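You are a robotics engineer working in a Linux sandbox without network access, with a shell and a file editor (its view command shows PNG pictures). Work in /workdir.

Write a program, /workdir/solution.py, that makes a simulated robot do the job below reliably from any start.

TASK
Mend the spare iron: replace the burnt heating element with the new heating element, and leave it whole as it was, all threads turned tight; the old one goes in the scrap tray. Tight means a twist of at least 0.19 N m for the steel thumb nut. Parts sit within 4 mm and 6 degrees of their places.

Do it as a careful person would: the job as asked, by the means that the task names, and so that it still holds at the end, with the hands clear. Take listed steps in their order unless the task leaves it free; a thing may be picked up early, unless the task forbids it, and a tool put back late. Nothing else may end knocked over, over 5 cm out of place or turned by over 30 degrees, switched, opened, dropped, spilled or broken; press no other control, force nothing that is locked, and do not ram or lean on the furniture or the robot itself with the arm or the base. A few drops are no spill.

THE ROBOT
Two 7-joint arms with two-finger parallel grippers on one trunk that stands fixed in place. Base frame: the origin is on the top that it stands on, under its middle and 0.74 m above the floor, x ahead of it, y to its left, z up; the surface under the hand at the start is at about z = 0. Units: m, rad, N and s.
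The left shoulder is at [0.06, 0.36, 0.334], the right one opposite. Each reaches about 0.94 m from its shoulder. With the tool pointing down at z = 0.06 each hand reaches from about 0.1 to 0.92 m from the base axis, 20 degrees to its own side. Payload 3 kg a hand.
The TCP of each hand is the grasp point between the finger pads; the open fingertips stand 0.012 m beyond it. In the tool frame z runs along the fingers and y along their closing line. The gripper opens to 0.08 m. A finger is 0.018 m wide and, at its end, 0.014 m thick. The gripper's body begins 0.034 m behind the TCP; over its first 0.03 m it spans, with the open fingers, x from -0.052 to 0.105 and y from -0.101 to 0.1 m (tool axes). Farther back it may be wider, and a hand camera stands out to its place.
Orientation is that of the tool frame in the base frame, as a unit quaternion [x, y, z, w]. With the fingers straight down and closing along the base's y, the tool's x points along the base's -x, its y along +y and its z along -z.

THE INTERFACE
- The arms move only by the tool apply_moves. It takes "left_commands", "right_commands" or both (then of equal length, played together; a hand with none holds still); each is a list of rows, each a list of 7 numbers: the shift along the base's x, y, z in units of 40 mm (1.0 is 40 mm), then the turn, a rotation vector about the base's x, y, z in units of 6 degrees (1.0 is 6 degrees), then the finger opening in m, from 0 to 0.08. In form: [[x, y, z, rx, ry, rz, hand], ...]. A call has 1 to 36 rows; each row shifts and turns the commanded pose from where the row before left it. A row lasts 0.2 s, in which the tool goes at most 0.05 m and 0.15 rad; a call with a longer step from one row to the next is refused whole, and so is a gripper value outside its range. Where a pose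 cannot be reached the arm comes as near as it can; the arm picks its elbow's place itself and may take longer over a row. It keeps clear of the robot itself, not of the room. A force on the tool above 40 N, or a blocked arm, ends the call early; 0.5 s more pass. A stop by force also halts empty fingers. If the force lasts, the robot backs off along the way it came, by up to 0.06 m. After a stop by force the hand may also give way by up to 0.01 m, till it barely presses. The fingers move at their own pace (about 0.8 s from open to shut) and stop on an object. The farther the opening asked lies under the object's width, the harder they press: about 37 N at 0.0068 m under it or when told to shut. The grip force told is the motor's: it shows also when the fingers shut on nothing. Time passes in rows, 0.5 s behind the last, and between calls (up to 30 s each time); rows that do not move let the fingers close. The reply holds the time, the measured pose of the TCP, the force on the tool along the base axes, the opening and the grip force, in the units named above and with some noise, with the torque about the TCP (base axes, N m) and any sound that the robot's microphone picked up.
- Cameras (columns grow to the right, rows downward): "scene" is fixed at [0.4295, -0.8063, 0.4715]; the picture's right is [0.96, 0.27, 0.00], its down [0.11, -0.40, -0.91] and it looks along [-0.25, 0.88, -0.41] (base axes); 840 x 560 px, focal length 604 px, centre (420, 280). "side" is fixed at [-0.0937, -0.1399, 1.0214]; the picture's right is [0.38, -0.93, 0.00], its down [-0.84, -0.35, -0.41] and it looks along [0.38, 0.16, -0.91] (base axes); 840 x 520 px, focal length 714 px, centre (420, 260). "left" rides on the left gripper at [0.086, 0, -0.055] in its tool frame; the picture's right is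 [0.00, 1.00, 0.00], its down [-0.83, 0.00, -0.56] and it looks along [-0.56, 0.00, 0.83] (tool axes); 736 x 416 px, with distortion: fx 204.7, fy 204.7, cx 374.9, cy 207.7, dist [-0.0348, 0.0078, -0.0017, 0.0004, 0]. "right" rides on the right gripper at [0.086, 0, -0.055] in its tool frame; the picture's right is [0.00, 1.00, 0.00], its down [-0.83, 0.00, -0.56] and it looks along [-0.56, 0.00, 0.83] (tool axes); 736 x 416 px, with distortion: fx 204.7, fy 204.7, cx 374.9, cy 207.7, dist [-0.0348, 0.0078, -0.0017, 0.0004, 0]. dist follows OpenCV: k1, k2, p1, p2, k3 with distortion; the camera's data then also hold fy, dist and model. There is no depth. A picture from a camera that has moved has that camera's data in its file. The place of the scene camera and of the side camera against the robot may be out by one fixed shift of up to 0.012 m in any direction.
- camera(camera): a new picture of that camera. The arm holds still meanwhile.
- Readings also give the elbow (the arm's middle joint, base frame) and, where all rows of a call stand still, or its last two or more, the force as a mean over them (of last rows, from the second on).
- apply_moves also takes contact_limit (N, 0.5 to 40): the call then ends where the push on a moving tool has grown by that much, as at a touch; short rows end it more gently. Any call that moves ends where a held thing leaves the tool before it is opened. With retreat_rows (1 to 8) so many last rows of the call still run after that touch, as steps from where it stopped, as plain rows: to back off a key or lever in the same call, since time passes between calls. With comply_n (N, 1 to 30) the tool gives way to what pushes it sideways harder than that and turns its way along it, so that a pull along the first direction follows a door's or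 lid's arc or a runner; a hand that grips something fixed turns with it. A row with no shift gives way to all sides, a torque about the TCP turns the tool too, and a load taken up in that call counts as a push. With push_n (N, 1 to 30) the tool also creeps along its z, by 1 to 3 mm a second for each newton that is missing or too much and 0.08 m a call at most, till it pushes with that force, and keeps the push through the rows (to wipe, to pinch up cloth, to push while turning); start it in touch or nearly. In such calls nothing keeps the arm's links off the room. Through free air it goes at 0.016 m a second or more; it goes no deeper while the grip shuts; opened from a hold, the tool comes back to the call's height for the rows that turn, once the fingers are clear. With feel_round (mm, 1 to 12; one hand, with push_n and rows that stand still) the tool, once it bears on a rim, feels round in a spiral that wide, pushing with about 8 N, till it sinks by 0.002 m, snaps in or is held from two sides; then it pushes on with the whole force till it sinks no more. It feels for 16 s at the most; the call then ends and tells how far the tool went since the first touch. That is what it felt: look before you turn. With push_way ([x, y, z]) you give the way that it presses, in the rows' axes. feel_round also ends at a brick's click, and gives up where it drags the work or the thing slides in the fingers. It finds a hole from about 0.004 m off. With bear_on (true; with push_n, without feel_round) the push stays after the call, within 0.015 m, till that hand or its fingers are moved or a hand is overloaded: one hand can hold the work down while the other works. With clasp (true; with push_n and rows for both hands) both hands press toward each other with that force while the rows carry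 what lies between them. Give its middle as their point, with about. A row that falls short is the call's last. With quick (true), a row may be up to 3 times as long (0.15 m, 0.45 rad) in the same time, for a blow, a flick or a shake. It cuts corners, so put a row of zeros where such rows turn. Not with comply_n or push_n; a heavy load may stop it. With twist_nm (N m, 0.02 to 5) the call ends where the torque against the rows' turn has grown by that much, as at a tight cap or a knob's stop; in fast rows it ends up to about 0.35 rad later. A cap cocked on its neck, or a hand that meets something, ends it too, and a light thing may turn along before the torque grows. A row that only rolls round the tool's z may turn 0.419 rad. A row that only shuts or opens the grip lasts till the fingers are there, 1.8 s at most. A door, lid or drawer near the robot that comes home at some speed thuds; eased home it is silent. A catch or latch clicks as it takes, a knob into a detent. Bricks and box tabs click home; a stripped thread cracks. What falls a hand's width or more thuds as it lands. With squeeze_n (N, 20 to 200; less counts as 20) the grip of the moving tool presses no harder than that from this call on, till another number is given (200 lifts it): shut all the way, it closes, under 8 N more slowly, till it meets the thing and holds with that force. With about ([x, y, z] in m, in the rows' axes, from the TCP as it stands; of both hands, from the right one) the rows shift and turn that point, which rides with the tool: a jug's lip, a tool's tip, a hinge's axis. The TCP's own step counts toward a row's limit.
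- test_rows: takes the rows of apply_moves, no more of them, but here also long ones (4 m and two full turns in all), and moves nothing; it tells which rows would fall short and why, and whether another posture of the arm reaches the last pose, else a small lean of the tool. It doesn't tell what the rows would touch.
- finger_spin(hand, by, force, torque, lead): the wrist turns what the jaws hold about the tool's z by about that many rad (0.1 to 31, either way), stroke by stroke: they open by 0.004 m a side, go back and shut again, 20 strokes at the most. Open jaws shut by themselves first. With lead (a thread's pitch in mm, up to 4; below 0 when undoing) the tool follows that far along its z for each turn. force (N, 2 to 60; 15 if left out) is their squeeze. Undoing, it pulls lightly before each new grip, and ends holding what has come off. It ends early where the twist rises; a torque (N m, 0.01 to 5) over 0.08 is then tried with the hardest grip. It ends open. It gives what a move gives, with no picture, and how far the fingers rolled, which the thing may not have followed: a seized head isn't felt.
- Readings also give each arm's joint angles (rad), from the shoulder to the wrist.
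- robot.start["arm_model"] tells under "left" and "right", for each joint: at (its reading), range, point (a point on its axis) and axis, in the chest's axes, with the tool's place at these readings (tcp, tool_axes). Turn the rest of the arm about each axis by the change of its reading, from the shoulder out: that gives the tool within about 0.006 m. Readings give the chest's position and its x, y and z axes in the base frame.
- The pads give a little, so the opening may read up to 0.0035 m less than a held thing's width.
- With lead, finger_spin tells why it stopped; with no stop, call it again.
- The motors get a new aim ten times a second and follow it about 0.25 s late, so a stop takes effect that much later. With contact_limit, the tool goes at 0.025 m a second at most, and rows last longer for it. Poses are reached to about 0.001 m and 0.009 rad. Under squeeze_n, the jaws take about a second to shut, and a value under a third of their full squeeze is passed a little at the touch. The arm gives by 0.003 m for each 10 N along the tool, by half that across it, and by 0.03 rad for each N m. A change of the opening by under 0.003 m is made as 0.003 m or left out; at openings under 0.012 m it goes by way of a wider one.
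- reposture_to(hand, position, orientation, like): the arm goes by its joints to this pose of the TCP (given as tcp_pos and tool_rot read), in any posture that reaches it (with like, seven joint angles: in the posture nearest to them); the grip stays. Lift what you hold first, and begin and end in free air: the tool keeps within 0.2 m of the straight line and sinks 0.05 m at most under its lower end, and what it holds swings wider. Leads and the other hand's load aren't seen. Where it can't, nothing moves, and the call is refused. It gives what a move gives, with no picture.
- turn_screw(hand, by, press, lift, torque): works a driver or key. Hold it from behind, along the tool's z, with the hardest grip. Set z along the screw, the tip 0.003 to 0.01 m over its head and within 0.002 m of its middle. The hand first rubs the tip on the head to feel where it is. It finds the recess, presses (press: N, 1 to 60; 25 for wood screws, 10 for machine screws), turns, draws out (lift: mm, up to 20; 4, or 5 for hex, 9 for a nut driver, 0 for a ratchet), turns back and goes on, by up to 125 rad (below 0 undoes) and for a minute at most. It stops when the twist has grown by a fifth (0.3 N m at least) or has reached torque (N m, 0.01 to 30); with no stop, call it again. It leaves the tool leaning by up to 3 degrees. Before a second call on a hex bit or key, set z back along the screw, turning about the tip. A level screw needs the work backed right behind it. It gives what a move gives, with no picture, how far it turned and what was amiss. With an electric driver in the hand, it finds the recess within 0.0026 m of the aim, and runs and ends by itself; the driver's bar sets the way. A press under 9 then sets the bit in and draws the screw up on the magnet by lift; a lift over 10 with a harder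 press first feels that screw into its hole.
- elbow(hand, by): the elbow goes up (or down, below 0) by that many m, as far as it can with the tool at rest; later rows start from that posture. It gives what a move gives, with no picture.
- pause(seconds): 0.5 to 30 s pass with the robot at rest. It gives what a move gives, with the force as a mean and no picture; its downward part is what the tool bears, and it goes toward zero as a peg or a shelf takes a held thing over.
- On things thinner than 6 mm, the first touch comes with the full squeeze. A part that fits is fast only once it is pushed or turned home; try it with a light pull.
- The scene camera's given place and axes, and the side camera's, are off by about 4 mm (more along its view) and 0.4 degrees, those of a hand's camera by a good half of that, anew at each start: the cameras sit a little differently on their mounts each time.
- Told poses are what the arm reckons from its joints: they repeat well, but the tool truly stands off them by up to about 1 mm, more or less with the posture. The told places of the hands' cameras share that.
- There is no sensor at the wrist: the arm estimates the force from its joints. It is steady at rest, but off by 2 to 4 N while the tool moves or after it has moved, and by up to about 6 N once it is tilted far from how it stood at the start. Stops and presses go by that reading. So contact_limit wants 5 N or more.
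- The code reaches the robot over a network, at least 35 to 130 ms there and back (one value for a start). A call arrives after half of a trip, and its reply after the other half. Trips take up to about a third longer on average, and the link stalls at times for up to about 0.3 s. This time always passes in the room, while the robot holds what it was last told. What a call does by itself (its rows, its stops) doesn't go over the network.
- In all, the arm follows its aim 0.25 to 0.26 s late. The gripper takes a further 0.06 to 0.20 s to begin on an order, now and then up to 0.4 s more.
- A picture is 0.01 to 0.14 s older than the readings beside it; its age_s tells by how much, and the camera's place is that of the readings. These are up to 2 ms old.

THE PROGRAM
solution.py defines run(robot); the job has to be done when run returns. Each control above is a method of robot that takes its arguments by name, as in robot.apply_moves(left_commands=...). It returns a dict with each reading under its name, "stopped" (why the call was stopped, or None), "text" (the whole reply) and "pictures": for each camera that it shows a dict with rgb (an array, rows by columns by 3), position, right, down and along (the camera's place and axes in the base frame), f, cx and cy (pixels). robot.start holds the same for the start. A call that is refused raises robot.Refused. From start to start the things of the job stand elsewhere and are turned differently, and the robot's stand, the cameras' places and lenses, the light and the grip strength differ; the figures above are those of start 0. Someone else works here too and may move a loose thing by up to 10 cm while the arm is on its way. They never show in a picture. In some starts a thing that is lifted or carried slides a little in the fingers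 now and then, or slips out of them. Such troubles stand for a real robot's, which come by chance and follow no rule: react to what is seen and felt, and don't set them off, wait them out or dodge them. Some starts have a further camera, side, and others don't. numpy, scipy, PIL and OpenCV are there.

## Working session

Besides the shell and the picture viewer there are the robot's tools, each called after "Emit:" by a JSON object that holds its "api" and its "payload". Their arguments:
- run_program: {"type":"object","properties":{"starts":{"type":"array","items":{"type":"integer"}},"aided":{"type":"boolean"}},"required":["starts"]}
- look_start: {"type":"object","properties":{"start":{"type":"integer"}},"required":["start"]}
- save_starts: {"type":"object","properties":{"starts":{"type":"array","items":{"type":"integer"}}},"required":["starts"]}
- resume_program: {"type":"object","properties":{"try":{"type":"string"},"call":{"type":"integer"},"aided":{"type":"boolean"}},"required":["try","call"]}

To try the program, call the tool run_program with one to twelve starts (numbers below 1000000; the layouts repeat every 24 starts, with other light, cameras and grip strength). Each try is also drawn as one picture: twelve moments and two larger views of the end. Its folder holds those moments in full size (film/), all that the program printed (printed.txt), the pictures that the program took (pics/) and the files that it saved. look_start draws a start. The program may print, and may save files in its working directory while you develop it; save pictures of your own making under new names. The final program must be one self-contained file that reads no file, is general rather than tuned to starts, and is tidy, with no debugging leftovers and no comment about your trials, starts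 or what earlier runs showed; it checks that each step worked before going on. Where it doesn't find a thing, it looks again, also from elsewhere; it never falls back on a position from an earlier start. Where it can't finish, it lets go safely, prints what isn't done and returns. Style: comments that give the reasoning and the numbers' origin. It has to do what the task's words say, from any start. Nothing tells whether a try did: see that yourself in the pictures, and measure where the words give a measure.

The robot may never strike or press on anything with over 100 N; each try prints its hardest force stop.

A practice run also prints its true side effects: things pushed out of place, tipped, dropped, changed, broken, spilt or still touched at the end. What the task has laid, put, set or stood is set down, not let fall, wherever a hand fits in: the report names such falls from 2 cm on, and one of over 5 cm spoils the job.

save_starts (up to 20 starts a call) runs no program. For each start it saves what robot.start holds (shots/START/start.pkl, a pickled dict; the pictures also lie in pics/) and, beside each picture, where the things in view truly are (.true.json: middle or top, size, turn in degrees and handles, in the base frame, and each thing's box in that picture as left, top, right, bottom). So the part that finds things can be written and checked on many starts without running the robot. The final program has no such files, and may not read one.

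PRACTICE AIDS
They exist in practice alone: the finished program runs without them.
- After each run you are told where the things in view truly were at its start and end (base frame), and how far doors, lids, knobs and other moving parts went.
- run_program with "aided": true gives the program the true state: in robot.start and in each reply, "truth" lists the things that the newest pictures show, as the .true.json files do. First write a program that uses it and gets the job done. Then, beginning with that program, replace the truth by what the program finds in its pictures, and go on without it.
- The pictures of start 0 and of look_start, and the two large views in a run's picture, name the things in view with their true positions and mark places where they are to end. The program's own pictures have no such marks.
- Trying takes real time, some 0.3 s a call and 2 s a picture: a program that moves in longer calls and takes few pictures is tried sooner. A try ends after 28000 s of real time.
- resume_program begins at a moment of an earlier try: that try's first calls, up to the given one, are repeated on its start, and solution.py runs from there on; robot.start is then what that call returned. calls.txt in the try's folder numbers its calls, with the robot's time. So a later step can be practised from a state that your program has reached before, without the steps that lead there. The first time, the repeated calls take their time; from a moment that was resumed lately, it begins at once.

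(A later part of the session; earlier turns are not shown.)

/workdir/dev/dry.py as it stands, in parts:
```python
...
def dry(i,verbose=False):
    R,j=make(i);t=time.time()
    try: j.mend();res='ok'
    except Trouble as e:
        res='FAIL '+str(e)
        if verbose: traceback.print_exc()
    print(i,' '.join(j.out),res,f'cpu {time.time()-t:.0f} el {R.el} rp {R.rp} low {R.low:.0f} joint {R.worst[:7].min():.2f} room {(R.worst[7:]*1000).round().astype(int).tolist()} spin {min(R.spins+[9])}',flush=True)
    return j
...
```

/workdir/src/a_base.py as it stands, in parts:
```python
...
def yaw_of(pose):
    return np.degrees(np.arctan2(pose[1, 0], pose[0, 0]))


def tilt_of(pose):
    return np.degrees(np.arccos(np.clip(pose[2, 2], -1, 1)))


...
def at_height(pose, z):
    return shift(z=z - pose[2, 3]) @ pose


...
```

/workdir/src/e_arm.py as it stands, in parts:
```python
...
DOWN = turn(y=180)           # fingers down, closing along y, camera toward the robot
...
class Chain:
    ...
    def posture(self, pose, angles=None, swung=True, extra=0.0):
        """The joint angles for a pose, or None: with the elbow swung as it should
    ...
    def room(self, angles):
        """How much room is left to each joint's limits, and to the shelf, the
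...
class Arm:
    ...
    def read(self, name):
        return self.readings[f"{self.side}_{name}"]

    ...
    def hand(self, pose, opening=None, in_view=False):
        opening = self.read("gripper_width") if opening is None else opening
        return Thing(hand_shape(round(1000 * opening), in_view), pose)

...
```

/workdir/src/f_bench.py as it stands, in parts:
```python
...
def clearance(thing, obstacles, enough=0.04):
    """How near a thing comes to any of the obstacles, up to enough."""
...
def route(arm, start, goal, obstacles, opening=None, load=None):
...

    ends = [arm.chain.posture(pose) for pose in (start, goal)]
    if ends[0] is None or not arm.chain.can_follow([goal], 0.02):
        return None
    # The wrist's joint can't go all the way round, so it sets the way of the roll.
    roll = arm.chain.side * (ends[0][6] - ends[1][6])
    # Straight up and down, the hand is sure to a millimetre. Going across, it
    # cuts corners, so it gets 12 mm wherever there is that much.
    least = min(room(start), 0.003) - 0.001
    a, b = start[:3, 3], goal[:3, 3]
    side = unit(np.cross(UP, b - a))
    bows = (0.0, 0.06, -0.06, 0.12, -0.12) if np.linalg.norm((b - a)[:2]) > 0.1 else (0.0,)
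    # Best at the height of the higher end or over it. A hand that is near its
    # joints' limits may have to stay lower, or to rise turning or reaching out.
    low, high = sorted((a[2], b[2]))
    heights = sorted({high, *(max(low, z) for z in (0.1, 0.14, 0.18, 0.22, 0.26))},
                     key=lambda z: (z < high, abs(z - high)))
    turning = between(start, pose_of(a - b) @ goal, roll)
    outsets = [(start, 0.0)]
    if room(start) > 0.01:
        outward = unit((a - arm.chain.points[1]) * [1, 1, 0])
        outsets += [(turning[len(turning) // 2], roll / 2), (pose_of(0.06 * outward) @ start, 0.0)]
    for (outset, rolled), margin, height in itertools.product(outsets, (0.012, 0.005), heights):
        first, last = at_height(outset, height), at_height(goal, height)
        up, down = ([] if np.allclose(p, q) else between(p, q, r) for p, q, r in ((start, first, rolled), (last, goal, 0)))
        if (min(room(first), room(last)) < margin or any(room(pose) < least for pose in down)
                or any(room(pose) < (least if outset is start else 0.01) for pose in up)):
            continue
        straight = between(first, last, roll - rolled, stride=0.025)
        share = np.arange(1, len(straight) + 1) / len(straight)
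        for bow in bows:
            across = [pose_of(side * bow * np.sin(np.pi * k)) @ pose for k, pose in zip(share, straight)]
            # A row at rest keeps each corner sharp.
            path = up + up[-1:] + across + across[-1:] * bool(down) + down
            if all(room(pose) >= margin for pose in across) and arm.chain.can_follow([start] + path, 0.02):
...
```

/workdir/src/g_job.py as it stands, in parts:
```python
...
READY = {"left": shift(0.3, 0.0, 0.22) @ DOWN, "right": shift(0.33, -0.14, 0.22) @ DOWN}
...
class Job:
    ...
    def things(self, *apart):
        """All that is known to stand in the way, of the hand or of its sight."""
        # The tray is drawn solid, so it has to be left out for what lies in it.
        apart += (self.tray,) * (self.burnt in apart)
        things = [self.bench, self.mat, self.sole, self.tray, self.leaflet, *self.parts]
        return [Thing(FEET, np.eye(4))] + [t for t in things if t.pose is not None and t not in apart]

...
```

```bash
cd /workdir; sed -n 290,540p src/g_job.py; cat dev/wrap.py dev/build.sh dev/s.sh
```

```text
    def lift(self, part, grip):
        """Shuts the fingers on a part and lifts it clear."""
        arm = self.arm
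        arm.part, arm.grip, arm.load = part, grip, Thing(part.shape, inverse(grip.pose))
        arm.jaws(0.0)
        arm.move(self.above(part, part.pose) @ grip.pose, stride=0.012)
        self.weigh()

    def weigh(self):
        """Looks at how the part sits in the fingers; gives the picture."""
        arm = self.arm
        view = arm.view()
        # A part seldom turns between the pads, so a fit that has it turn must be clearly better.
        load, swung = (Thing(arm.load.shape, arm.load.pose, IN_HAND * [1, 1, 1, k, k, 1], np.zeros(3)) for k in (0.05, 1))
        for guess in (load, swung):
            fit([view.from_tool()], [guess])
        load = swung if swung.match > load.match + 0.02 else load
        if load.match < SURE + 0.2:
            # It has slid, along the pads or about the line between them.
            turned = [Thing(load.shape, turn(y=angle) @ arm.load.pose, IN_HAND, np.zeros(3))
                      for angle in sorted(range(-40, 41, 4), key=abs)]
            load = search([view.from_tool()], turned, 0.02, plane=np.eye(3)[::2])
        if load.match < SURE:
            raise Trouble(f"the {arm.part.name} can't be made out in the fingers")
        arm.load = load
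        arm.part.pose = arm.pose @ load.pose
        return view

    def lower(self, base, seat):
        """Lowers the held part, by feel, from over its seat; tells whether it got there."""
        arm, part = self.arm, self.arm.part
        home = base.pose @ seat @ inverse(arm.load.pose)

        def left():
            return arm.pose[2, 3] - home[2, 3]

        if base is not self.sole:
            # An element may come to rest on the spare part board.
            spare = LEVELS[2] * (part.shape is ELEMENT and base is self.bench) + 0.003
            if not arm.feel(shift(z=spare) @ home):
                arm.feel(shift(z=-0.003) @ home, 0.001)
            return left() < spare
        entry = part.entry - seat[2, 3]
        if arm.feel(shift(z=entry + 0.005) @ home):
            return False
        touched = arm.feel(shift(z=entry - 0.006) @ home, 0.0015)
        for _ in range(4):
            if touched:
                if part.shape is ELEMENT:
                    return False
                # It bears on a stud's end, or on the shoulder under its thread: feel round for the bore.
                arm.play([], rest=4, push_n=10, feel_round=3, push_way=[0, 0, -1])
            # The bores rub on the studs with a few newtons, so the touch has to be firmer.
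            touched = left() > 0.001 and arm.feel(at_height(arm.pose, home[2, 3] - 0.001), 0.004, limit=9)
            if left() < 0.002:
                return True
        return False

    def put(self, goals):
        """Carries the held part to one of its goals, and lets go once it rests there."""
        arm, part = self.arm, self.arm.part
        grip = Grip(inverse(arm.load.pose), arm.grip.width)
        choice = arm.grip in part.grips and self.choose(arm, part, arm.pose, grip, goals, 1, 0)
        choice = choice or self.choose(arm, part, arm.pose, grip, self.stopovers(part, goals), 1, 0)
        if not choice:
            raise Trouble(f"the {part.name} can't be set down as it sits in the fingers")
        base, seat = choice
        self.travel(self.above(part, base.pose @ seat) @ grip.pose)
        arm.prepare(base.pose @ seat @ grip.pose)
        view = self.weigh()
        if np.abs(rotvec_of(grip.pose @ arm.load.pose)).max() > 0.05:
            return     # it has turned on the way, so the hand's room has to be judged anew
        if base is not self.bench:
            self.track(base, [view], SETTLED)
        high = self.above(part, base.pose @ seat) @ inverse(arm.load.pose)
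        arm.move(high)
        if not self.lower(base, seat):
            arm.move(at_height(arm.pose, high[2, 3]), stride=0.012)
            self.weigh()
            return
        self.weigh()
        arm.forget()
        arm.jaws(grip.opening)
        arm.move(shift(z=0.04) @ arm.pose)
        if base is not self.bench or part.shape is not ELEMENT:
            part.pose = base.pose @ seat
        self.track(part, [arm.view()])

    def bring(self, part, goals, near):
        """Gets a part to within near of one of its goals: seats on a base."""
        for _ in range(12):
            if self.arm.part:
                self.put(goals)
            elif min(misfit(part, base.pose @ seat) for base, seat in goals) < near:
                return
            else:
                arm, grip = self.plan(part, goals)
                self.wake(arm)
                self.reach_round(part, grip)
                self.lift(part, grip)
        raise Trouble(f"the {part.name} does not go where it belongs")

    # -- The nuts ------------------------------------------------------------

    def rise(self, nut):
        return nut.pose[2, 3] - self.sole.pose[2, 3]

    def stroke(self, nut, way, torque, look):
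        """Turns a nut on (way 1) or off (-1) by one sweep of the wrist; tells
        by how many rad, and why it stopped short."""
        arm = self.arm
        views = [arm.view()] if look else []
        if arm.sweep(1) + arm.sweep(-1) < 1.2:
            arm.set_elbow()
        back = arm.sweep(-way)
        upright = turn(z=yaw_of(arm.pose @ DOWN) + way * np.degrees(back)) @ DOWN
        arm.play(between(arm.pose, pose_of((nut.pose @ nut.grips[0].pose)[:3, 3]) @ upright, -way * back))
        if look:
            # The two ends of the sweep show it from two sides, which gives its height.
            found = Thing(NUT, nut.pose, nut.slack + np.r_[0, 0, 0.003, 0, 0, 0])
            fit(views + [arm.view()], [found], self.things(nut))
            if found.match < SURE:
                raise Astray(nut, "is not between the fingers")
            nut.pose = found.pose
        angle = max(arm.sweep(way), 0.8)
        stopped = arm.call("finger_spin", hand=arm.side, by=way * angle, lead=way, torque=torque)
        if not stopped:
            nut.pose = at_height(nut.pose, np.clip(nut.pose[2, 3] - way * 0.001 * angle / (2 * np.pi), -0.001, THREAD + 0.001))
        return angle, stopped

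    def unscrew(self, nut):
        """Undoes a nut, if it is on its stud, and ends holding it."""
        if nut not in self.seated():
            return
        arm, grip = self.plan(nut, self.asides(nut))
        self.wake(arm)
        self.reach_round(nut, grip)
        idle = 0.0
        for count in range(60):     # its six turns take about twenty strokes
            look = count % 4 == 3
            angle, stopped = self.stroke(nut, -1, 0.6, look)
            # Off its thread, a nut may still hang on the stud and not be felt to be
            # free. Once it is seen at the thread's end, two more turns make sure.
            idle = idle + angle if (look or idle) and self.rise(nut) > THREAD - 0.0004 else 0.0
            if "come off" in stopped or idle > 4 * np.pi:
                nut.pose = arm.pose @ inverse(grip.pose)
                self.lift(nut, grip)
                return
        raise Trouble(f"the {nut.name} does not come off")

    def tighten(self, nut):
        """Runs a nut down its stud; tells whether it has come tight on its seat."""
        if nut not in self.seated():
            return False
        arm, grip = self.plan(nut, [(self.sole, nut.seat @ turn(z=yaw_of(nut.pose)))])
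        self.wake(arm)
        self.reach_round(nut, grip)
        stops = 0
        for count in range(60):
            # One stop could be a chance reading; it has to hold at a second try.
            stopped = self.stroke(nut, 1, TIGHT, stops or count % 4 == 3)[1]
            stops = stops + 1 if "torque asked for" in stopped else 0
            if stops == 2 or (count > 16 and self.rise(nut) > THREAD - 0.001):
                break
        arm.jaws(grip.opening)
        arm.move(shift(z=0.04) @ arm.pose)
        self.track(nut, [arm.view()])
        return stops == 2 and self.rise(nut) < 0.002

    def fasten(self, nut):
        on_thread = [(self.sole, shift(z=THREAD) @ nut.seat @ turn(z=yaw)) for yaw in (0, -90, 90, 180)]
        for _ in range(3):
            self.persist(self.bring, nut, on_thread, 0.003)
            if self.persist(self.tighten, nut):
                return
            # It has not taken the thread, or has jammed on it: off, and on again.
            self.persist(self.unscrew, nut)
        raise Trouble(f"the {nut.name} does not come tight")

    # -- The whole job -------------------------------------------------------

    def look_over(self, *things):
        """Finds exactly where things of the iron are."""
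        self.wake(self.left)
        views = self.round_views((-90, 0))
        for thing in things:
            self.track(thing, views)

    def take_apart(self):
        # The tray leaves an element 25 mm to spare on every side.
        scrap = [(self.tray, turn(z=yaw) @ shift(x, y, LEVELS[1]) @ self.burnt.upright)
                 for yaw in (0, 180) for x in (0, -0.012, 0.012) for y in (0, -0.012, 0.012)]
        aside = [self.cover, self.handle, *self.nuts[::-1]]
        hands = [self.left.hand(pose @ self.burnt.grips[0].pose) for pose in (self.burnt.pose, self.tray.pose @ scrap[0][1])]
        allot_parking(self.left, aside, self.things(*aside), hands, self.bench.pose[:3, 3])
        for part in aside[::-1]:
            if part in self.nuts:
                self.persist(self.unscrew, part)
            self.persist(self.bring, part, self.asides(part), 0.015)
        self.persist(self.bring, self.burnt, scrap, 0.015)

    def put_together(self):
        for part in (self.new, self.cover, self.handle, *self.nuts[::-1]):
            self.persist(self.look_over, self.sole)
            if part in self.nuts:
                self.fasten(part)
            else:
                self.persist(self.bring, part, [(self.sole, part.seat)], 0.004)
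        # Drawing one end of the handle down may have eased the nut at the other.
        if not self.persist(self.tighten, self.nuts[1]):
            raise Trouble(f"the {self.nuts[1].name} is not tight")
        outside = [self.cover, self.handle, *self.nuts]
        self.persist(self.look_over, self.sole, *outside)
        for part in outside:
            if misfit(part, self.sole.pose @ part.seat) > 0.004:
                raise Trouble(f"the {part.name} does not sit in its place")

    def mend(self):
        self.survey()
        self.take_apart()
        self.put_together()
        self.rest(self.arm)

    def let_go(self):
        """Sets down what is held, in its place aside or else on whatever is under it, and backs off."""
        arm = self.arm
        if arm.part:
            with contextlib.suppress(Trouble):
                self.put(self.asides(arm.part))
        if arm.part:
            with contextlib.suppress(Trouble):
                arm.feel(at_height(arm.pose, 0.015))
        arm.forget()
        arm.jaws(min(arm.read("gripper_width") + 0.018, 0.08))
        arm.feel(at_height(arm.pose, max(arm.pose[2, 3], 0.2)))


def run(robot):
    job = Job(robot)
    try:
        job.mend()
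    except Trouble as trouble:
        print(f"The iron is not mended: {trouble}.")
        if job.arm:
            with contextlib.suppress(Trouble):
                job.let_go()


# ======================= development wrapper ===============================
import pickle, time, sys, traceback
NAMES = {'rear nut': 'steel thumb nut', 'front nut': 'steel thumb nut', 'handle': 'iron handle', 'cover': 'iron cover',
         'burnt element': 'burnt heating element', 'new element': 'heating element', 'sole': 'spare iron sole',
         'mat': 'repair mat', 'scrap tray': 'scrap tray', 'leaflet': 'spare iron leaflet'}
STD = ('hardest', 'stops so', 't:', 'left_', 'right_', 'chest', 'left joints', 'right joints', 'truth', 'taken', 'stopped')


class Logged:
    def __init__(s, robot, keep=True):
        s.r, s.start, s.Refused, s.log, s.truth, s.t, s.keep = robot, robot.start, robot.Refused, [], [], 0, keep
        s.pics = 0

    def __getattr__(s, name):
        def call(**k):
            r = getattr(s.r, name)(**k)
            c = {a: b for a, b in r.items() if a != 'pictures'}
            if r.get('pictures'):
                c['pictures'] = {h: {a: b for a, b in p.items() if a != 'rgb'} for h, p in r['pictures'].items()}
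                s.pics += 1
            s.log.append((name, k, c))
            s.truth = r.get('truth', s.truth) if r.get('pictures') else s.truth
            s.t = r.get('t', s.t)
            ex = [l for l in r['text'].split('\n') if l and not l.startswith(STD)]
            if r['stopped'] or ex or name not in ('apply_moves', 'camera'):
                h = k.get('hand') or ('left' if 'left_commands' in k else 'right')
                say(f"   {name} {({a: (np.round(b, 3).tolist() if a in ('by', 'position') else b) for a, b in k.items() if 'commands' not in a and a not in ('like', 'orientation')})} p={r.get(h + '_tcp_pos')} F={r.get(h + '_contact_force')} w={r.get(h + '_gripper_width')} STOP={(r['stopped'] or '')[:70]} {' | '.join(ex)[:200]}")
            return r
        return call

    def save(s):
        if s.keep:
            pickle.dump((s.start, s.log, STATES), open('log.pkl', 'wb'))


ROBOT = JOB = None
STATES = []
CPU0 = time.process_time()


def say(text):
    text = f"[{len(ROBOT.log)} p{ROBOT.pics} {ROBOT.t:.0f}s] {text}"
    if ROBOT.keep:
        open('say.txt', 'a').write(text + '\n')
    if 'END' in text or not ROBOT.keep:
        print(text[:170], flush=True)


def vs_truth(part, pose=None):
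    pose = part.pose if pose is None else pose
    mid = carry(pose, part.shape.middle)
    c = [t for t in ROBOT.truth if t['name'] == NAMES.get(part.name)]
    text = f"at {np.round(mid * 1000, 1).tolist()} yaw {yaw_of(pose):.1f} tilt {tilt_of(pose):.1f}"
    if c:
        t = min(c, key=lambda t: np.linalg.norm(t['centre'] - mid))
        text += f" ERR {np.round((mid - t['centre']) * 1000, 1).tolist()}"
        if part.shape is not NUT:
            text += f" {(yaw_of(pose) - t['yaw'] - 90 + 180) % 360 - 180:.1f}"
        text += f" Ttilt {t['tilt']}" if t['tilt'] else ''
    return text


def state():
    j = JOB
    return dict(call=len(ROBOT.log), mounts=[(a.mount.tolist(), a.calibrated, a.opening) for a in (j.left, j.right)],
                poses=[None if t.pose is None else t.pose.tolist() for t in (j.bench, j.mat, j.sole, j.tray, j.leaflet, *j.parts)])


def hook(owner, name, before=None, after=None):
    get = owner.get if isinstance(owner, dict) else lambda n: getattr(owner, n, None)
    plain = get(name)
    if plain is None:
        return

    def wrapped(*a, **k):
        if before:
            before(*a, **k)
        t0 = time.process_time()
        try:
            out = plain(*a, **k)
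        except Trouble as e:
            if not getattr(e, 'told', 0):
                e.told = 1
                say(f"!! {name}: {type(e).__name__} {e}")
            raise
        if after:
            after(out, time.process_time() - t0, *a, **k)
        return out
    if isinstance(owner, dict):
        owner[name] = wrapped
    else:
        setattr(owner, name, wrapped)


FITS = []
G = globals()
hook(G, 'fit', after=lambda o, dt, v, th, *a, **k: FITS.append((v, [(t.shape, t.pose, t.match, t.seen) for t in th])) or FITS.__delitem__(slice(0, -20)))
hook(G, 'search', after=lambda o, dt, v, g, span, *a, **k: say(f"   search span {span} n {len(g)} cpu {dt:.1f} match {o.match:.2f} seen {o.seen:.0f} at {np.round(o.middle * 1000).tolist()} yaw {yaw_of(o.pose):.0f} tilt {tilt_of(o.pose):.0f}"))
hook(Job, 'find', after=lambda o, dt, j, t, *a, **k: say(f"found {t.name} {vs_truth(t)}"))


hook(Job, 'find_part', after=lambda o, dt, j, t, *a, **k: say(f"found part {t.name} {vs_truth(t)}"))
hook(Job, 'tighten', after=lambda o, dt, j, t: say(f"tightened {t.name} {o} rise {j.rise(t) * 1000:.1f}"))


def last_single():
    for v, th in FITS[::-1]:
        if len(v) == 1:
            return f"m {th[0][2]:.2f} s {th[0][3]:.0f}"


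hook(Job, 'track', after=lambda o, dt, j, t, v, *a, **k: say(f"  track {t.name} n{len(v)} {last_single()} {vs_truth(t)}"))
hook(Job, 'weigh', after=lambda o, dt, j, *a, **k: j.arm.part and say(f"  weigh {j.arm.part.name} m {j.arm.load.match:.2f} s {j.arm.load.seen:.0f} w {j.arm.read('gripper_width')} slid {slid(j.arm)} {vs_truth(j.arm.part)}"))


def slid(arm):
    d = arm.load.pose @ arm.grip.pose
    return f"{np.round(d[:3, 3] * 1000, 1).tolist()} {np.round(np.degrees(rotvec_of(d)), 1).tolist()}"


hook(Job, 'calibrate', after=lambda o, dt, j: say(f"calibrated {j.arm.side} {np.round(j.arm.mount[:3] * 1000, 1)} {np.round(np.degrees(j.arm.mount[3:]), 2)} " + ' '.join(f"{t.name} {t.match:.2f}" for t in (j.mat, j.sole, *j.parts)) + ' mat ' + vs_truth(j.mat) + ' sole ' + vs_truth(j.sole)))
hook(Job, 'plan', after=lambda o, dt, j, part, *a, **k: say(f"plan {part.name} cpu {dt:.1f} {o[0].side} grip {[i for i, g in enumerate(part.grips + part.makeshifts) if g is o[1]]}"))
for _name in ('unscrew', 'tighten', 'bring', 'look_over', 'recover', 'let_go'):
    def _before(j, *a, _name=_name, **k):
        STATES.append((_name, getattr(a[0], 'name', '') if a else '', state()))
        say(f"== {_name} {getattr(a[0], 'name', '') if a else ''} cpu {time.process_time() - CPU0:.0f}")
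        ROBOT.save()
    hook(Job, _name, before=_before)
hook(Job, 'lower', after=lambda o, dt, j, base, seat: say(f"  lower {j.arm.part.name} -> {o} over home {(j.arm.pose[2, 3] - (base.pose @ seat @ inverse(j.arm.load.pose))[2, 3]) * 1000:.1f}"))
hook(Job, 'stroke', after=lambda o, dt, j, nut, way, tq, look: look and say(f"  stroke {nut.name} m {FITS[-1][1][0][2]:.2f} {vs_truth(nut, FITS[-1][1][0][1])} swing {j.arm.chain.swing(j.arm.chain.place(j.arm.angles)[1])[0]:.0f} yaw {yaw_of(j.arm.pose @ DOWN):.0f}"))
hook(Job, '__init__', after=lambda o, dt, j, r: G.__setitem__('JOB', j))
plain_run = run


def run(robot, keep=True):
    global ROBOT
    ROBOT = Logged(robot, keep)
    t0 = time.time()
    try:
        plain_run(ROBOT)
    except Exception:
        traceback.print_exc(file=sys.stdout)
    say(f"END cpu {time.process_time() - CPU0:.0f} real {time.time() - t0:.0f}")
    ROBOT.save()
# dev/build.sh final | dev [extra.py]
cd /workdir
cat src/[a-z]_*.py > solution.py
if [ "$1" = dev ]; then cat dev/wrap.py $2 >> solution.py; fi
python3 -m py_compile solution.py && wc -l solution.py
# dev/s.sh RUN from to : compact log between call numbers
awk -v a=${2:-0} -v b=${3:-9999} '{n=substr($1,2)+0; if(n>=a&&n<=b)print}' /workdir/runs/$1/say.txt | grep -v -e "${X:- elbow }" | sed -E -e "s/'hand': //; s/fingers rolled: //; s/ p[0-9]+ / /; s/ yaw -?0.0 tilt 0.0//; s/\(left hand\)//; s/apply_moves //; s/'//g; s/stopped in //; s/the force on the tool //; s/, / /g; s/ +/ /g" | cut -c1-${W:-170}
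```

```bash
cd /workdir; cat dev/dry.py dev/why.py; cd dev; OMP_NUM_THREADS=1 V=1 timeout 500 python3 dry.py 0 2>&1 | tail -40 | cut -c1-200
```

```text
import sys,glob,time,traceback
sys.path.insert(0,'/workdir/dev')
from geo import start,things
exec(''.join(open(f).read() for f in sorted(glob.glob('/workdir/src/[a-z]_*.py'))),globals())
T=lambda t:pose_of((*t['centre'][:2],0))@turn(z=t['yaw']+90)
def jac(c,q):
    tool,p,a=c.place(q);return tool,np.hstack([np.cross(a,tool[:3,3]-p),a]).T
def reach(c,angles,pose):
    low=np.array([-2.86,-1.73,-2.86,.1,-2.86,-.58,c.low[6]]);high=np.array([2.86,1.73,2.86,3.04,2.86,3.12,c.high[6]])
    for _ in range(15):
        tool,J=jac(c,angles);gap=pose_gap(tool,pose)
        if np.abs(gap).max()<0.0005: return angles
        for _ in range(2):
            step=J.T@np.linalg.solve(J@J.T+1e-4*np.eye(6),gap)
            stuck=(angles+step<low)|(angles+step>high)
            if not stuck.any():break
            J[:,stuck]=0
        angles=angles+step.clip(-.3,.3)
VERB=False
def WHY(s,h,c,q,P):
    r=getattr(s.job,h).chain.room(q);s.worst=np.minimum(getattr(s,'worst',r),r);a,b,_=c.swing(c.place(q)[1])
    if VERB and (r[8]+MAST_ROOM<0.088 or r[7]+HEADROOM<0.078 or a<3 or r[9]<-.003 or r[10]<-.003) and getattr(s,'lastn',0)!=s.n:
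        s.lastn=s.n
        print('   ',s.n,h,P[:3,3].round(3),'yaw',round(yaw_of(P@DOWN)),'tilt',round(180-tilt_of(P)),'sh %.0f tall %.0f mast %.0f head %.0f swing %.0f/%.0f'%(r[9]*1000,r[10]*1000,1000*(r[8]+MAST_ROOM),1000*(r[7]+HEADROOM),a,b),'>'.join(f.name for f in traceback.extract_stack()[3:-2]),s.job.out[-1:])
class Fake:
    class Refused(Exception):pass
    def __init__(s,i):
        s.start=start(i);s.st={k:v for k,v in s.start.items() if k not in('pictures','arm_model')}
        s.ch={h:Chain(s.start['arm_model'][h],np.array(s.start['chest position']),[]) for h in('left','right')}
        s.q={h:np.array(s.st[h+'_joint angles']) for h in s.ch}; s.spins=[];s.mast=1;s.rows=0;s.n=0;s.head=1;s.el=0;s.rp=0;s.drift=0;s.low=99
        for h in s.ch: s.upd(h)
    def upd(s,h):
        P=s.ch[h].place(s.q[h])[0];s.st[h+'_tcp_pos']=P[:3,3].tolist();s.st[h+'_tool_rot']=Rotation.from_matrix(P[:3,:3]).as_quat().tolist();s.st[h+'_joint angles']=s.q[h].tolist()
        s.st['stopped']=None;return dict(s.st)
    def apply_moves(s,**k):
        h='left' if 'left_commands' in k else 'right';rows=k[h+'_commands'];assert 0<len(rows)<=36,len(rows)
        c=s.ch[h];P=c.place(s.q[h])[0];s.n+=1
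        for r in rows:
            r=np.array(r);d=np.r_[r[:3]*.04,np.radians(r[3:6]*6)];assert np.linalg.norm(d[:3])<=.05 and np.linalg.norm(d[3:])<=.15,d
            P=nudged(P,d,P[:3,3]);q=reach(c,s.q[h],P);s.rows+=1
            if q is None: print('    short',h,P[:3,3].round(3),round(yaw_of(P)),s.q[h].round(2));break
            s.q[h]=q
            if s.n>2:
                WHY(s,h,c,q,P);s.mast=min(s.mast,c.room(q)[8]+MAST_ROOM);s.head=min(s.head,c.room(q)[7]+HEADROOM);a,b,_=c.swing(c.place(q)[1]);s.drift=max(s.drift,abs(a-b));s.low=min(s.low,a)
        s.st[h+'_gripper_width']=max(rows[-1][6],max([a.grip.width for a in(s.job.left,s.job.right) if a.part and a.side==h]+[0]))
        return s.upd(h)
    def elbow(s,hand,by):
        s.el+=1;c=s.ch[hand];P,p,_=c.place(s.q[hand]);w=c.swing(p)[1]
        qs=[q for q in (c.posture(P,s.q[hand],extra=e) for e in np.arange(-18,19,1.5) if w+e>0) if q is not None]
        s.q[hand]=min(qs,key=lambda q:abs(c.place(q)[1][3,2]-p[3,2]-by));return s.upd(hand)
    def reposture_to(s,hand,position,orientation,like):
        s.rp+=1;s.q[hand]=np.array(like);return s.upd(hand)
    def finger_spin(s,hand,by,**k):
        c=s.ch[hand];P=c.place(s.q[hand])[0]
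        for k in np.linspace(0,1,12): s.q[hand]=reach(c,s.q[hand],P@pose_of(rotvec=k*by*UP))
        s.spins.append(round(abs(by),1))
        r=s.upd(hand);r['stopped']=None if len(s.spins)%5<3 else 'it has come off' if by<0 else 'torque asked for'
        if by>0: s.job.nuts[int(P[1,3]<s.job.sole.pose[1,3])].pose[2,3]=0
        return r#;return r
    def camera(s,camera): return {'pictures':{camera:s.start['pictures'][camera]}}
def make(i,moved={}):
    th=things(i);R=Fake(i);j=R.job=Job(R)
    tr={'mat':pose_of(np.array([*th['iron cover']['centre'][:2],0])-[0,.003,0]),'scrap tray':T(th['scrap tray']),'leaflet':T(th['spare iron leaflet']),
        'new element':T(th['heating element'])@shift(z=0.008)@j.new.upright}
    for k,v in moved.items(): tr[k]=v(tr[k])
    def find(thing,*a,**k): thing.pose=tr[thing.name];return j.arm.view()
    j.find=find;j.rise=lambda n:0;globals()['search']=lambda v,g,*a,**k:g[0] if setattr(g[0],'match',float(g[0].pose is j.new.pose)) is None else 0;j.track=lambda *a,**k:None;j.weigh=lambda *a:None;j.tr=tr
    def ffit(views,ths,*a,**k):
        for t in ths:t.match=0.9-abs(yaw_of(t.pose))/1000
    globals()['fit']=ffit
    plan=j.plan;j.out=[]
    def p(part,*a,**k):
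        t=time.time();r=plan(part,*a,**k);j.out.append(f"{part.name[0]}:{r[0].side[0]}{(part.grips+part.makeshifts).index(r[1])}"+(f"({time.time()-t:.0f}s)" if time.time()-t>3 else ''));return r
    j.plan=p
    return R,j
def dry(i,verbose=False):
    R,j=make(i);t=time.time()
    try: j.mend();res='ok'
    except Trouble as e:
        res='FAIL '+str(e)
        if verbose: traceback.print_exc()
    print(i,' '.join(j.out),res,f'cpu {time.time()-t:.0f} el {R.el} rp {R.rp} low {R.low:.0f} joint {R.worst[:7].min():.2f} room {(R.worst[7:]*1000).round().astype(int).tolist()} spin {min(R.spins+[9])}',flush=True)
    return j
if __name__=='__main__':
    import os;VERB=bool(os.environ.get('V'))
    for i in map(int,sys.argv[1:]): dry(i,verbose=len(sys.argv)==2)
from dry import *
import dry as D
np.set_printoptions(precision=2,suppress=True,linewidth=200)
def why(j,part,pose):
    names='q1 q2 q3 q4 q5 q6 q7 shelf mast sh tall'.split()
    for k,g in enumerate(part.grips+part.makeshifts):
        o=[]
        for arm in(j.left,j.right):
            low,high=pose@g.pose,j.above(part,pose)@g.pose;t=''
            for P in(low,high):
                q=arm.chain.posture(P)
                if q is None: t+=' noIK';continue
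                r=arm.chain.room(q)-np.repeat([.02,.004],(7,4));t+=' '+(','.join(f"{names[i]}{r[i]:.3f}" for i in np.flatnonzero(r<0)) or 'ok')
            o.append(t)
        cl=min(clearance(j.left.hand(P,g.opening),j.things(part)) for P in(low,high))
        print(k,low[:3,3],'cl %.0f'%(cl*1000),' | '.join(o))
if __name__=='__main__':
    j=dry(0);why(j,j.new,j.new.pose)
    j=dry(18);j.burnt.makeshifts=[];why(j,j.burnt,j.burnt.pose);why(j,j.burnt,j.tray.pose@shift(z=.004)@j.burnt.upright)
    c=j.right.chain;print(c.place(RESTING)[2][1],c.place(RESTING)[1])
Traceback (most recent call last):
  File "/workdir/dev/dry.py", line 78, in dry
    try: j.mend();res='ok'
         ~~~~~~^^
  File "<string>", line 1454, in mend
  File "<string>", line 1441, in put_together
  File "<string>", line 1157, in persist
  File "<string>", line 1331, in bring
  File "<string>", line 1024, in wake
  File "<string>", line 1017, in rest
  File "<string>", line 1012, in travel
Trouble: the right hand has no clear way to [ 0.33 -0.14  0.22]
0 r:l0 f:l0 h:l0 c:l0 b:l0 n:r5(4s) n:l0 FAIL the right hand has no clear way to [ 0.33 -0.14  0.22] cpu 29 el 19 rp 4 low 10 joint 0.01 room [1, 1, 19, 56] spin 1.8
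```

```bash
cd /workdir/dev; cat > t23.py <<'E'
from dry import *
np.set_printoptions(precision=3,suppress=True,linewidth=200)
j=dry(0)
arm=j.right
names='q1 q2 q3 q4 q5 q6 q7 shelf mast sh tall'.split()
P=arm.pose
print(P,yaw_of(P@DOWN),180-tilt_of(P),arm.angles)
print('new',j.new.pose,j.tr['new element'])
def show(P,q=None):
    q=arm.chain.posture(P,q)
    if q is None: print(P[:3,3],'noIK');return q
    r=arm.chain.room(q)-np.repeat([.02,.004],(7,4));print(P[:3,3],round(yaw_of(P@DOWN)),round(180-tilt_of(P)),q,','.join(f"{names[i]}{r[i]:.3f}" for i in np.flatnonzero(r<0)) or 'ok','cl %.3f'%clearance(arm.hand(P),j.things()))
    return q
q=show(P)
for z in (.1,.14,.18,.22,.26): q=show(at_height(P,z),q)
show(READY['right'])
E
OMP_NUM_THREADS=1 python3 t23.py
```

```text
0 r:l0 f:l0 h:l0 c:l0 b:l0 n:r5(4s) n:l0 FAIL the right hand has no clear way to [ 0.33 -0.14  0.22] cpu 27 el 19 rp 4 low 10 joint 0.01 room [1, 1, 19, 56] spin 1.8
[[-0.803 -0.5    0.324  0.32 ]
 [-0.464  0.866  0.187 -0.251]
 [-0.375  0.    -0.927  0.065]
 [ 0.     0.     0.     1.   ]] 29.99591942210798 21.996413125609024 [-0.922 -0.564  1.815  2.963  2.306  0.496 -1.791]
new [[ 0.866 -0.5    0.     0.382]
 [ 0.5    0.866  0.    -0.316]
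 [-0.     0.     1.    -0.021]
 [ 0.     0.     0.     1.   ]] [[-0.643  0.766  0.     0.247]
 [-0.766 -0.643  0.    -0.286]
 [ 0.     0.     1.    -0.01 ]
 [ 0.     0.     0.     1.   ]]
[ 0.32  -0.251  0.065] 30 22 [-0.941 -0.533  1.817  2.956  2.316  0.471 -1.825] ok cl 0.006
[ 0.32  -0.251  0.1  ] 30 22 [-0.605 -0.524  1.497  3.023  2.105  0.418 -1.622] q4-0.006 cl 0.006
[ 0.32  -0.251  0.14 ] 30 22 [-0.215 -0.594  1.116  3.112  1.762  0.388 -1.302] q4-0.095 cl 0.006
[ 0.32  -0.251  0.18 ] 30 22 [ 0.04  -0.787  0.81   3.202  1.316  0.456 -0.933] q4-0.185 cl 0.006
[ 0.32  -0.251  0.22 ] 30 22 [ 0.098 -1.016  0.623  3.225  0.959  0.628 -0.702] q4-0.209 cl 0.011
[ 0.32  -0.251  0.26 ] 30 22 [ 0.074 -1.169  0.513  3.186  0.763  0.801 -0.612] q4-0.169 cl 0.017
[ 0.33 -0.14  0.22] 0 0 [-0.133 -0.642  0.894  2.803  0.646  0.888  0.207] ok cl 0.040
```

```bash
cd /workdir; python3 - <<'E'
p='src/f_bench.py';s=open(p).read()
s=s.replace("""    least = min(room(start), 0.003) - 0.001
""","""    least, wide = (min(room(start), enough) - 0.001 for enough in (0.003, 0.011))
""")
s=s.replace("""    if room(start) > 0.01:
""","""    if wide > 0.003:
""")
s=s.replace("(least if outset is start else 0.01)","(least if outset is start else wide)")
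open(p,'w').write(s)
E
cd dev; (OMP_NUM_THREADS=1 V=1 timeout 550 python3 dry.py 0 2 4 6 8 10 12 14 16 18 20 22 > d1.txt 2>&1 &) ; OMP_NUM_THREADS=1 V=1 timeout 550 python3 dry.py 1 3 5 7 9 11 13 15 17 19 21 23 > d2.txt 2>&1; sleep 20; cat d1.txt d2.txt | cut -c1-190
```

```text
0 r:l0 f:l0 h:l0 c:l0 b:l0 n:r5(4s) n:l0 c:l0 h:l0 f:l0 f:l0 r:l0 r:l0 f:l0 ok cpu 35 el 39 rp 7 low 10 joint 0.01 room [1, 1, 19, 56] spin 1.8
2 r:l0 f:l0 h:l0 c:l0 b:l0 n:r19 n:l0 c:l0 h:l0 f:l0 f:l0 r:l0 r:l0 f:l0 ok cpu 29 el 26 rp 7 low 10 joint 0.04 room [0, 4, 46, 30] spin 2.0
4 r:l0 f:l1 h:l0 c:l0 b:l0 n:r0 c:l0 h:l0 f:l1 f:l0 r:l0 r:l0 f:l0 ok cpu 22 el 26 rp 7 low 10 joint 0.05 room [1, 4, 14, 33] spin 2.0
6 r:l0 f:l0 h:l0 c:l0 b:l0 n:r0 c:l0 h:l0 f:l0 f:l0 r:l0 r:l0 f:l0 ok cpu 28 el 34 rp 7 low 8 joint 0.06 room [0, 3, 45, 40] spin 1.8
8 r:l0 f:l0 h:l0 c:l0 b:l0 n:r0 c:l0 h:l0 f:l0 f:l0 r:l0 r:l0 f:l0 ok cpu 24 el 40 rp 7 low 10 joint 0.02 room [2, 0, 8, 25] spin 2.0
10 r:l0 f:l0 h:l0 c:l0 b:l0 n:l0 c:l0 h:l0 f:l0 f:l0 r:l0 r:l0 f:l0 ok cpu 22 el 33 rp 3 low 10 joint 0.06 room [1, 1, 23, 34] spin 2.0
12 r:l0 f:l0 h:l0 c:l0 b:l0 n:r0 c:l0 h:l0 f:l0 f:l0 r:l0 r:l0 f:l0 ok cpu 23 el 29 rp 7 low 10 joint 0.06 room [0, 6, 4, 41] spin 2.0
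14 r:l0 f:l0 h:l0 c:l0 b:l0 n:l0 c:l0 h:l0 f:l0 f:l0 r:l0 r:l0 f:l0 ok cpu 25 el 28 rp 3 low 10 joint 0.02 room [1, 0, 5, 11] spin 2.0
16 r:l0 f:l0 h:l0 c:l0 b:l0 n:r0 c:l0 h:l0 f:l0 f:l0 r:l0 r:l0 f:l0 ok cpu 26 el 35 rp 7 low 8 joint 0.05 room [0, 3, 45, 62] spin 1.9
18 r:l0 f:l0 h:l0 c:l0 b:l0 n:r0 c:l0 h:l0 f:l0 f:l0 r:l0 r:l0 f:l0 ok cpu 24 el 35 rp 7 low 10 joint 0.02 room [0, 2, 32, 13] spin 2.0
20 r:l0 f:l0 h:l0 c:l0 b:l0 n:r1 n:r0 c:l0 h:l0 f:l0 f:l0 r:l0 r:l0 f:l0 ok cpu 29 el 37 rp 7 low 10 joint 0.03 room [3, 3, 6, 42] spin 2.0
22 r:l0 f:l0 h:l0 c:l0 b:l0 n:r1 n:r0 c:l0 h:l0 f:l0 f:l0 r:l0 r:l0 f:l0 ok cpu 31 el 37 rp 7 low 10 joint -0.00 room [0, 0, 8, 52] spin 2.0
1 r:l0 f:l0 h:l0 c:l0 b:l0 n:l0 c:l0 h:l0 f:l0 f:l0 r:l0 r:l0 f:l0 ok cpu 25 el 29 rp 3 low 10 joint 0.06 room [0, 0, 7, 23] spin 1.8
3 r:l0 f:l0 h:l0 c:l0 b:l0 n:r0 c:l0 h:l0 f:l0 f:l0 r:l0 r:l0 f:l0 ok cpu 24 el 37 rp 7 low 10 joint 0.02 room [1, 1, 7, 16] spin 2.0
5 r:l0 f:l0 h:l0 c:l0 b:l0 n:r0 c:l0 h:l0 f:l0 f:l0 r:l0 r:l0 f:l0 ok cpu 27 el 39 rp 7 low 10 joint -0.02 room [1, 0, 31, 27] spin 2.0
7 r:l0 f:l0 h:l0 c:l0 b:l0 n:r10 n:r0 c:l0 h:l0 f:l0 f:l0 r:l0 r:l0 f:l0 ok cpu 33 el 38 rp 7 low 10 joint 0.01 room [0, 0, 1, 30] spin 2.0
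9 r:l0 f:l0 h:l0 c:l0 b:l0 n:r16 n:r0 c:l0 h:l0 f:l0 f:l0 r:l0 r:l0 f:l0 ok cpu 28 el 41 rp 7 low 10 joint 0.01 room [0, 1, 23, 40] spin 2.0
11 r:l0 f:l0 h:l0 c:l0 b:l0 n:r0 c:l0 h:l0 f:l0 f:l0 r:l0 r:l0 f:l0 ok cpu 23 el 38 rp 7 low 10 joint 0.03 room [1, -1, 2, 26] spin 2.0
13 r:l0 f:l0 h:l0 c:l0 b:l0 n:l0 c:l0 h:l0 f:l0 f:l0 r:l0 r:l0 f:l0 ok cpu 21 el 35 rp 3 low 10 joint 0.10 room [2, 0, 11, 37] spin 2.0
15 r:l0 f:l0 h:l0 c:l0 b:l0 n:r0 c:l0 h:l0 f:l0 f:l0 r:l0 r:l0 f:l0 ok cpu 32 el 31 rp 7 low 10 joint 0.03 room [0, 3, 1, 14] spin 2.0
17 r:l0 f:l0 h:l0 c:l0 b:l0 n:r16 n:l0 c:l0 h:l0 f:l0 f:l0 r:l0 r:l0 f:l0 ok cpu 28 el 37 rp 7 low 10 joint 0.01 room [0, 2, 5, 28] spin 2.0
19 r:l0 f:l0 h:l0 c:l0 b:l0 n:r0 c:l0 h:l0 f:l0 f:l0 r:l0 r:l0 f:l0 ok cpu 21 el 30 rp 7 low 10 joint 0.05 room [0, 4, 5, 9] spin 1.9
21 r:l0 f:l0 h:l0 c:l0 b:l0 n:r2(4s) c:l0 h:l0 f:l0 f:l0 r:l0 r:l0 f:l0 ok cpu 30 el 38 rp 7 low 10 joint 0.01 room [0, 1, 6, 7] spin 1.8
23 r:l0 f:l0 h:l0 c:l0 b:l0 n:r0 c:l0 h:l0 f:l0 f:l0 r:l0 r:l0 f:l0 ok cpu 24 el 29 rp 7 low 10 joint 0.04 room [0, 1, 8, 48] spin 2.0
```

```bash
cd /workdir; sh dev/build.sh dev
```

```text
1625 solution.py
```

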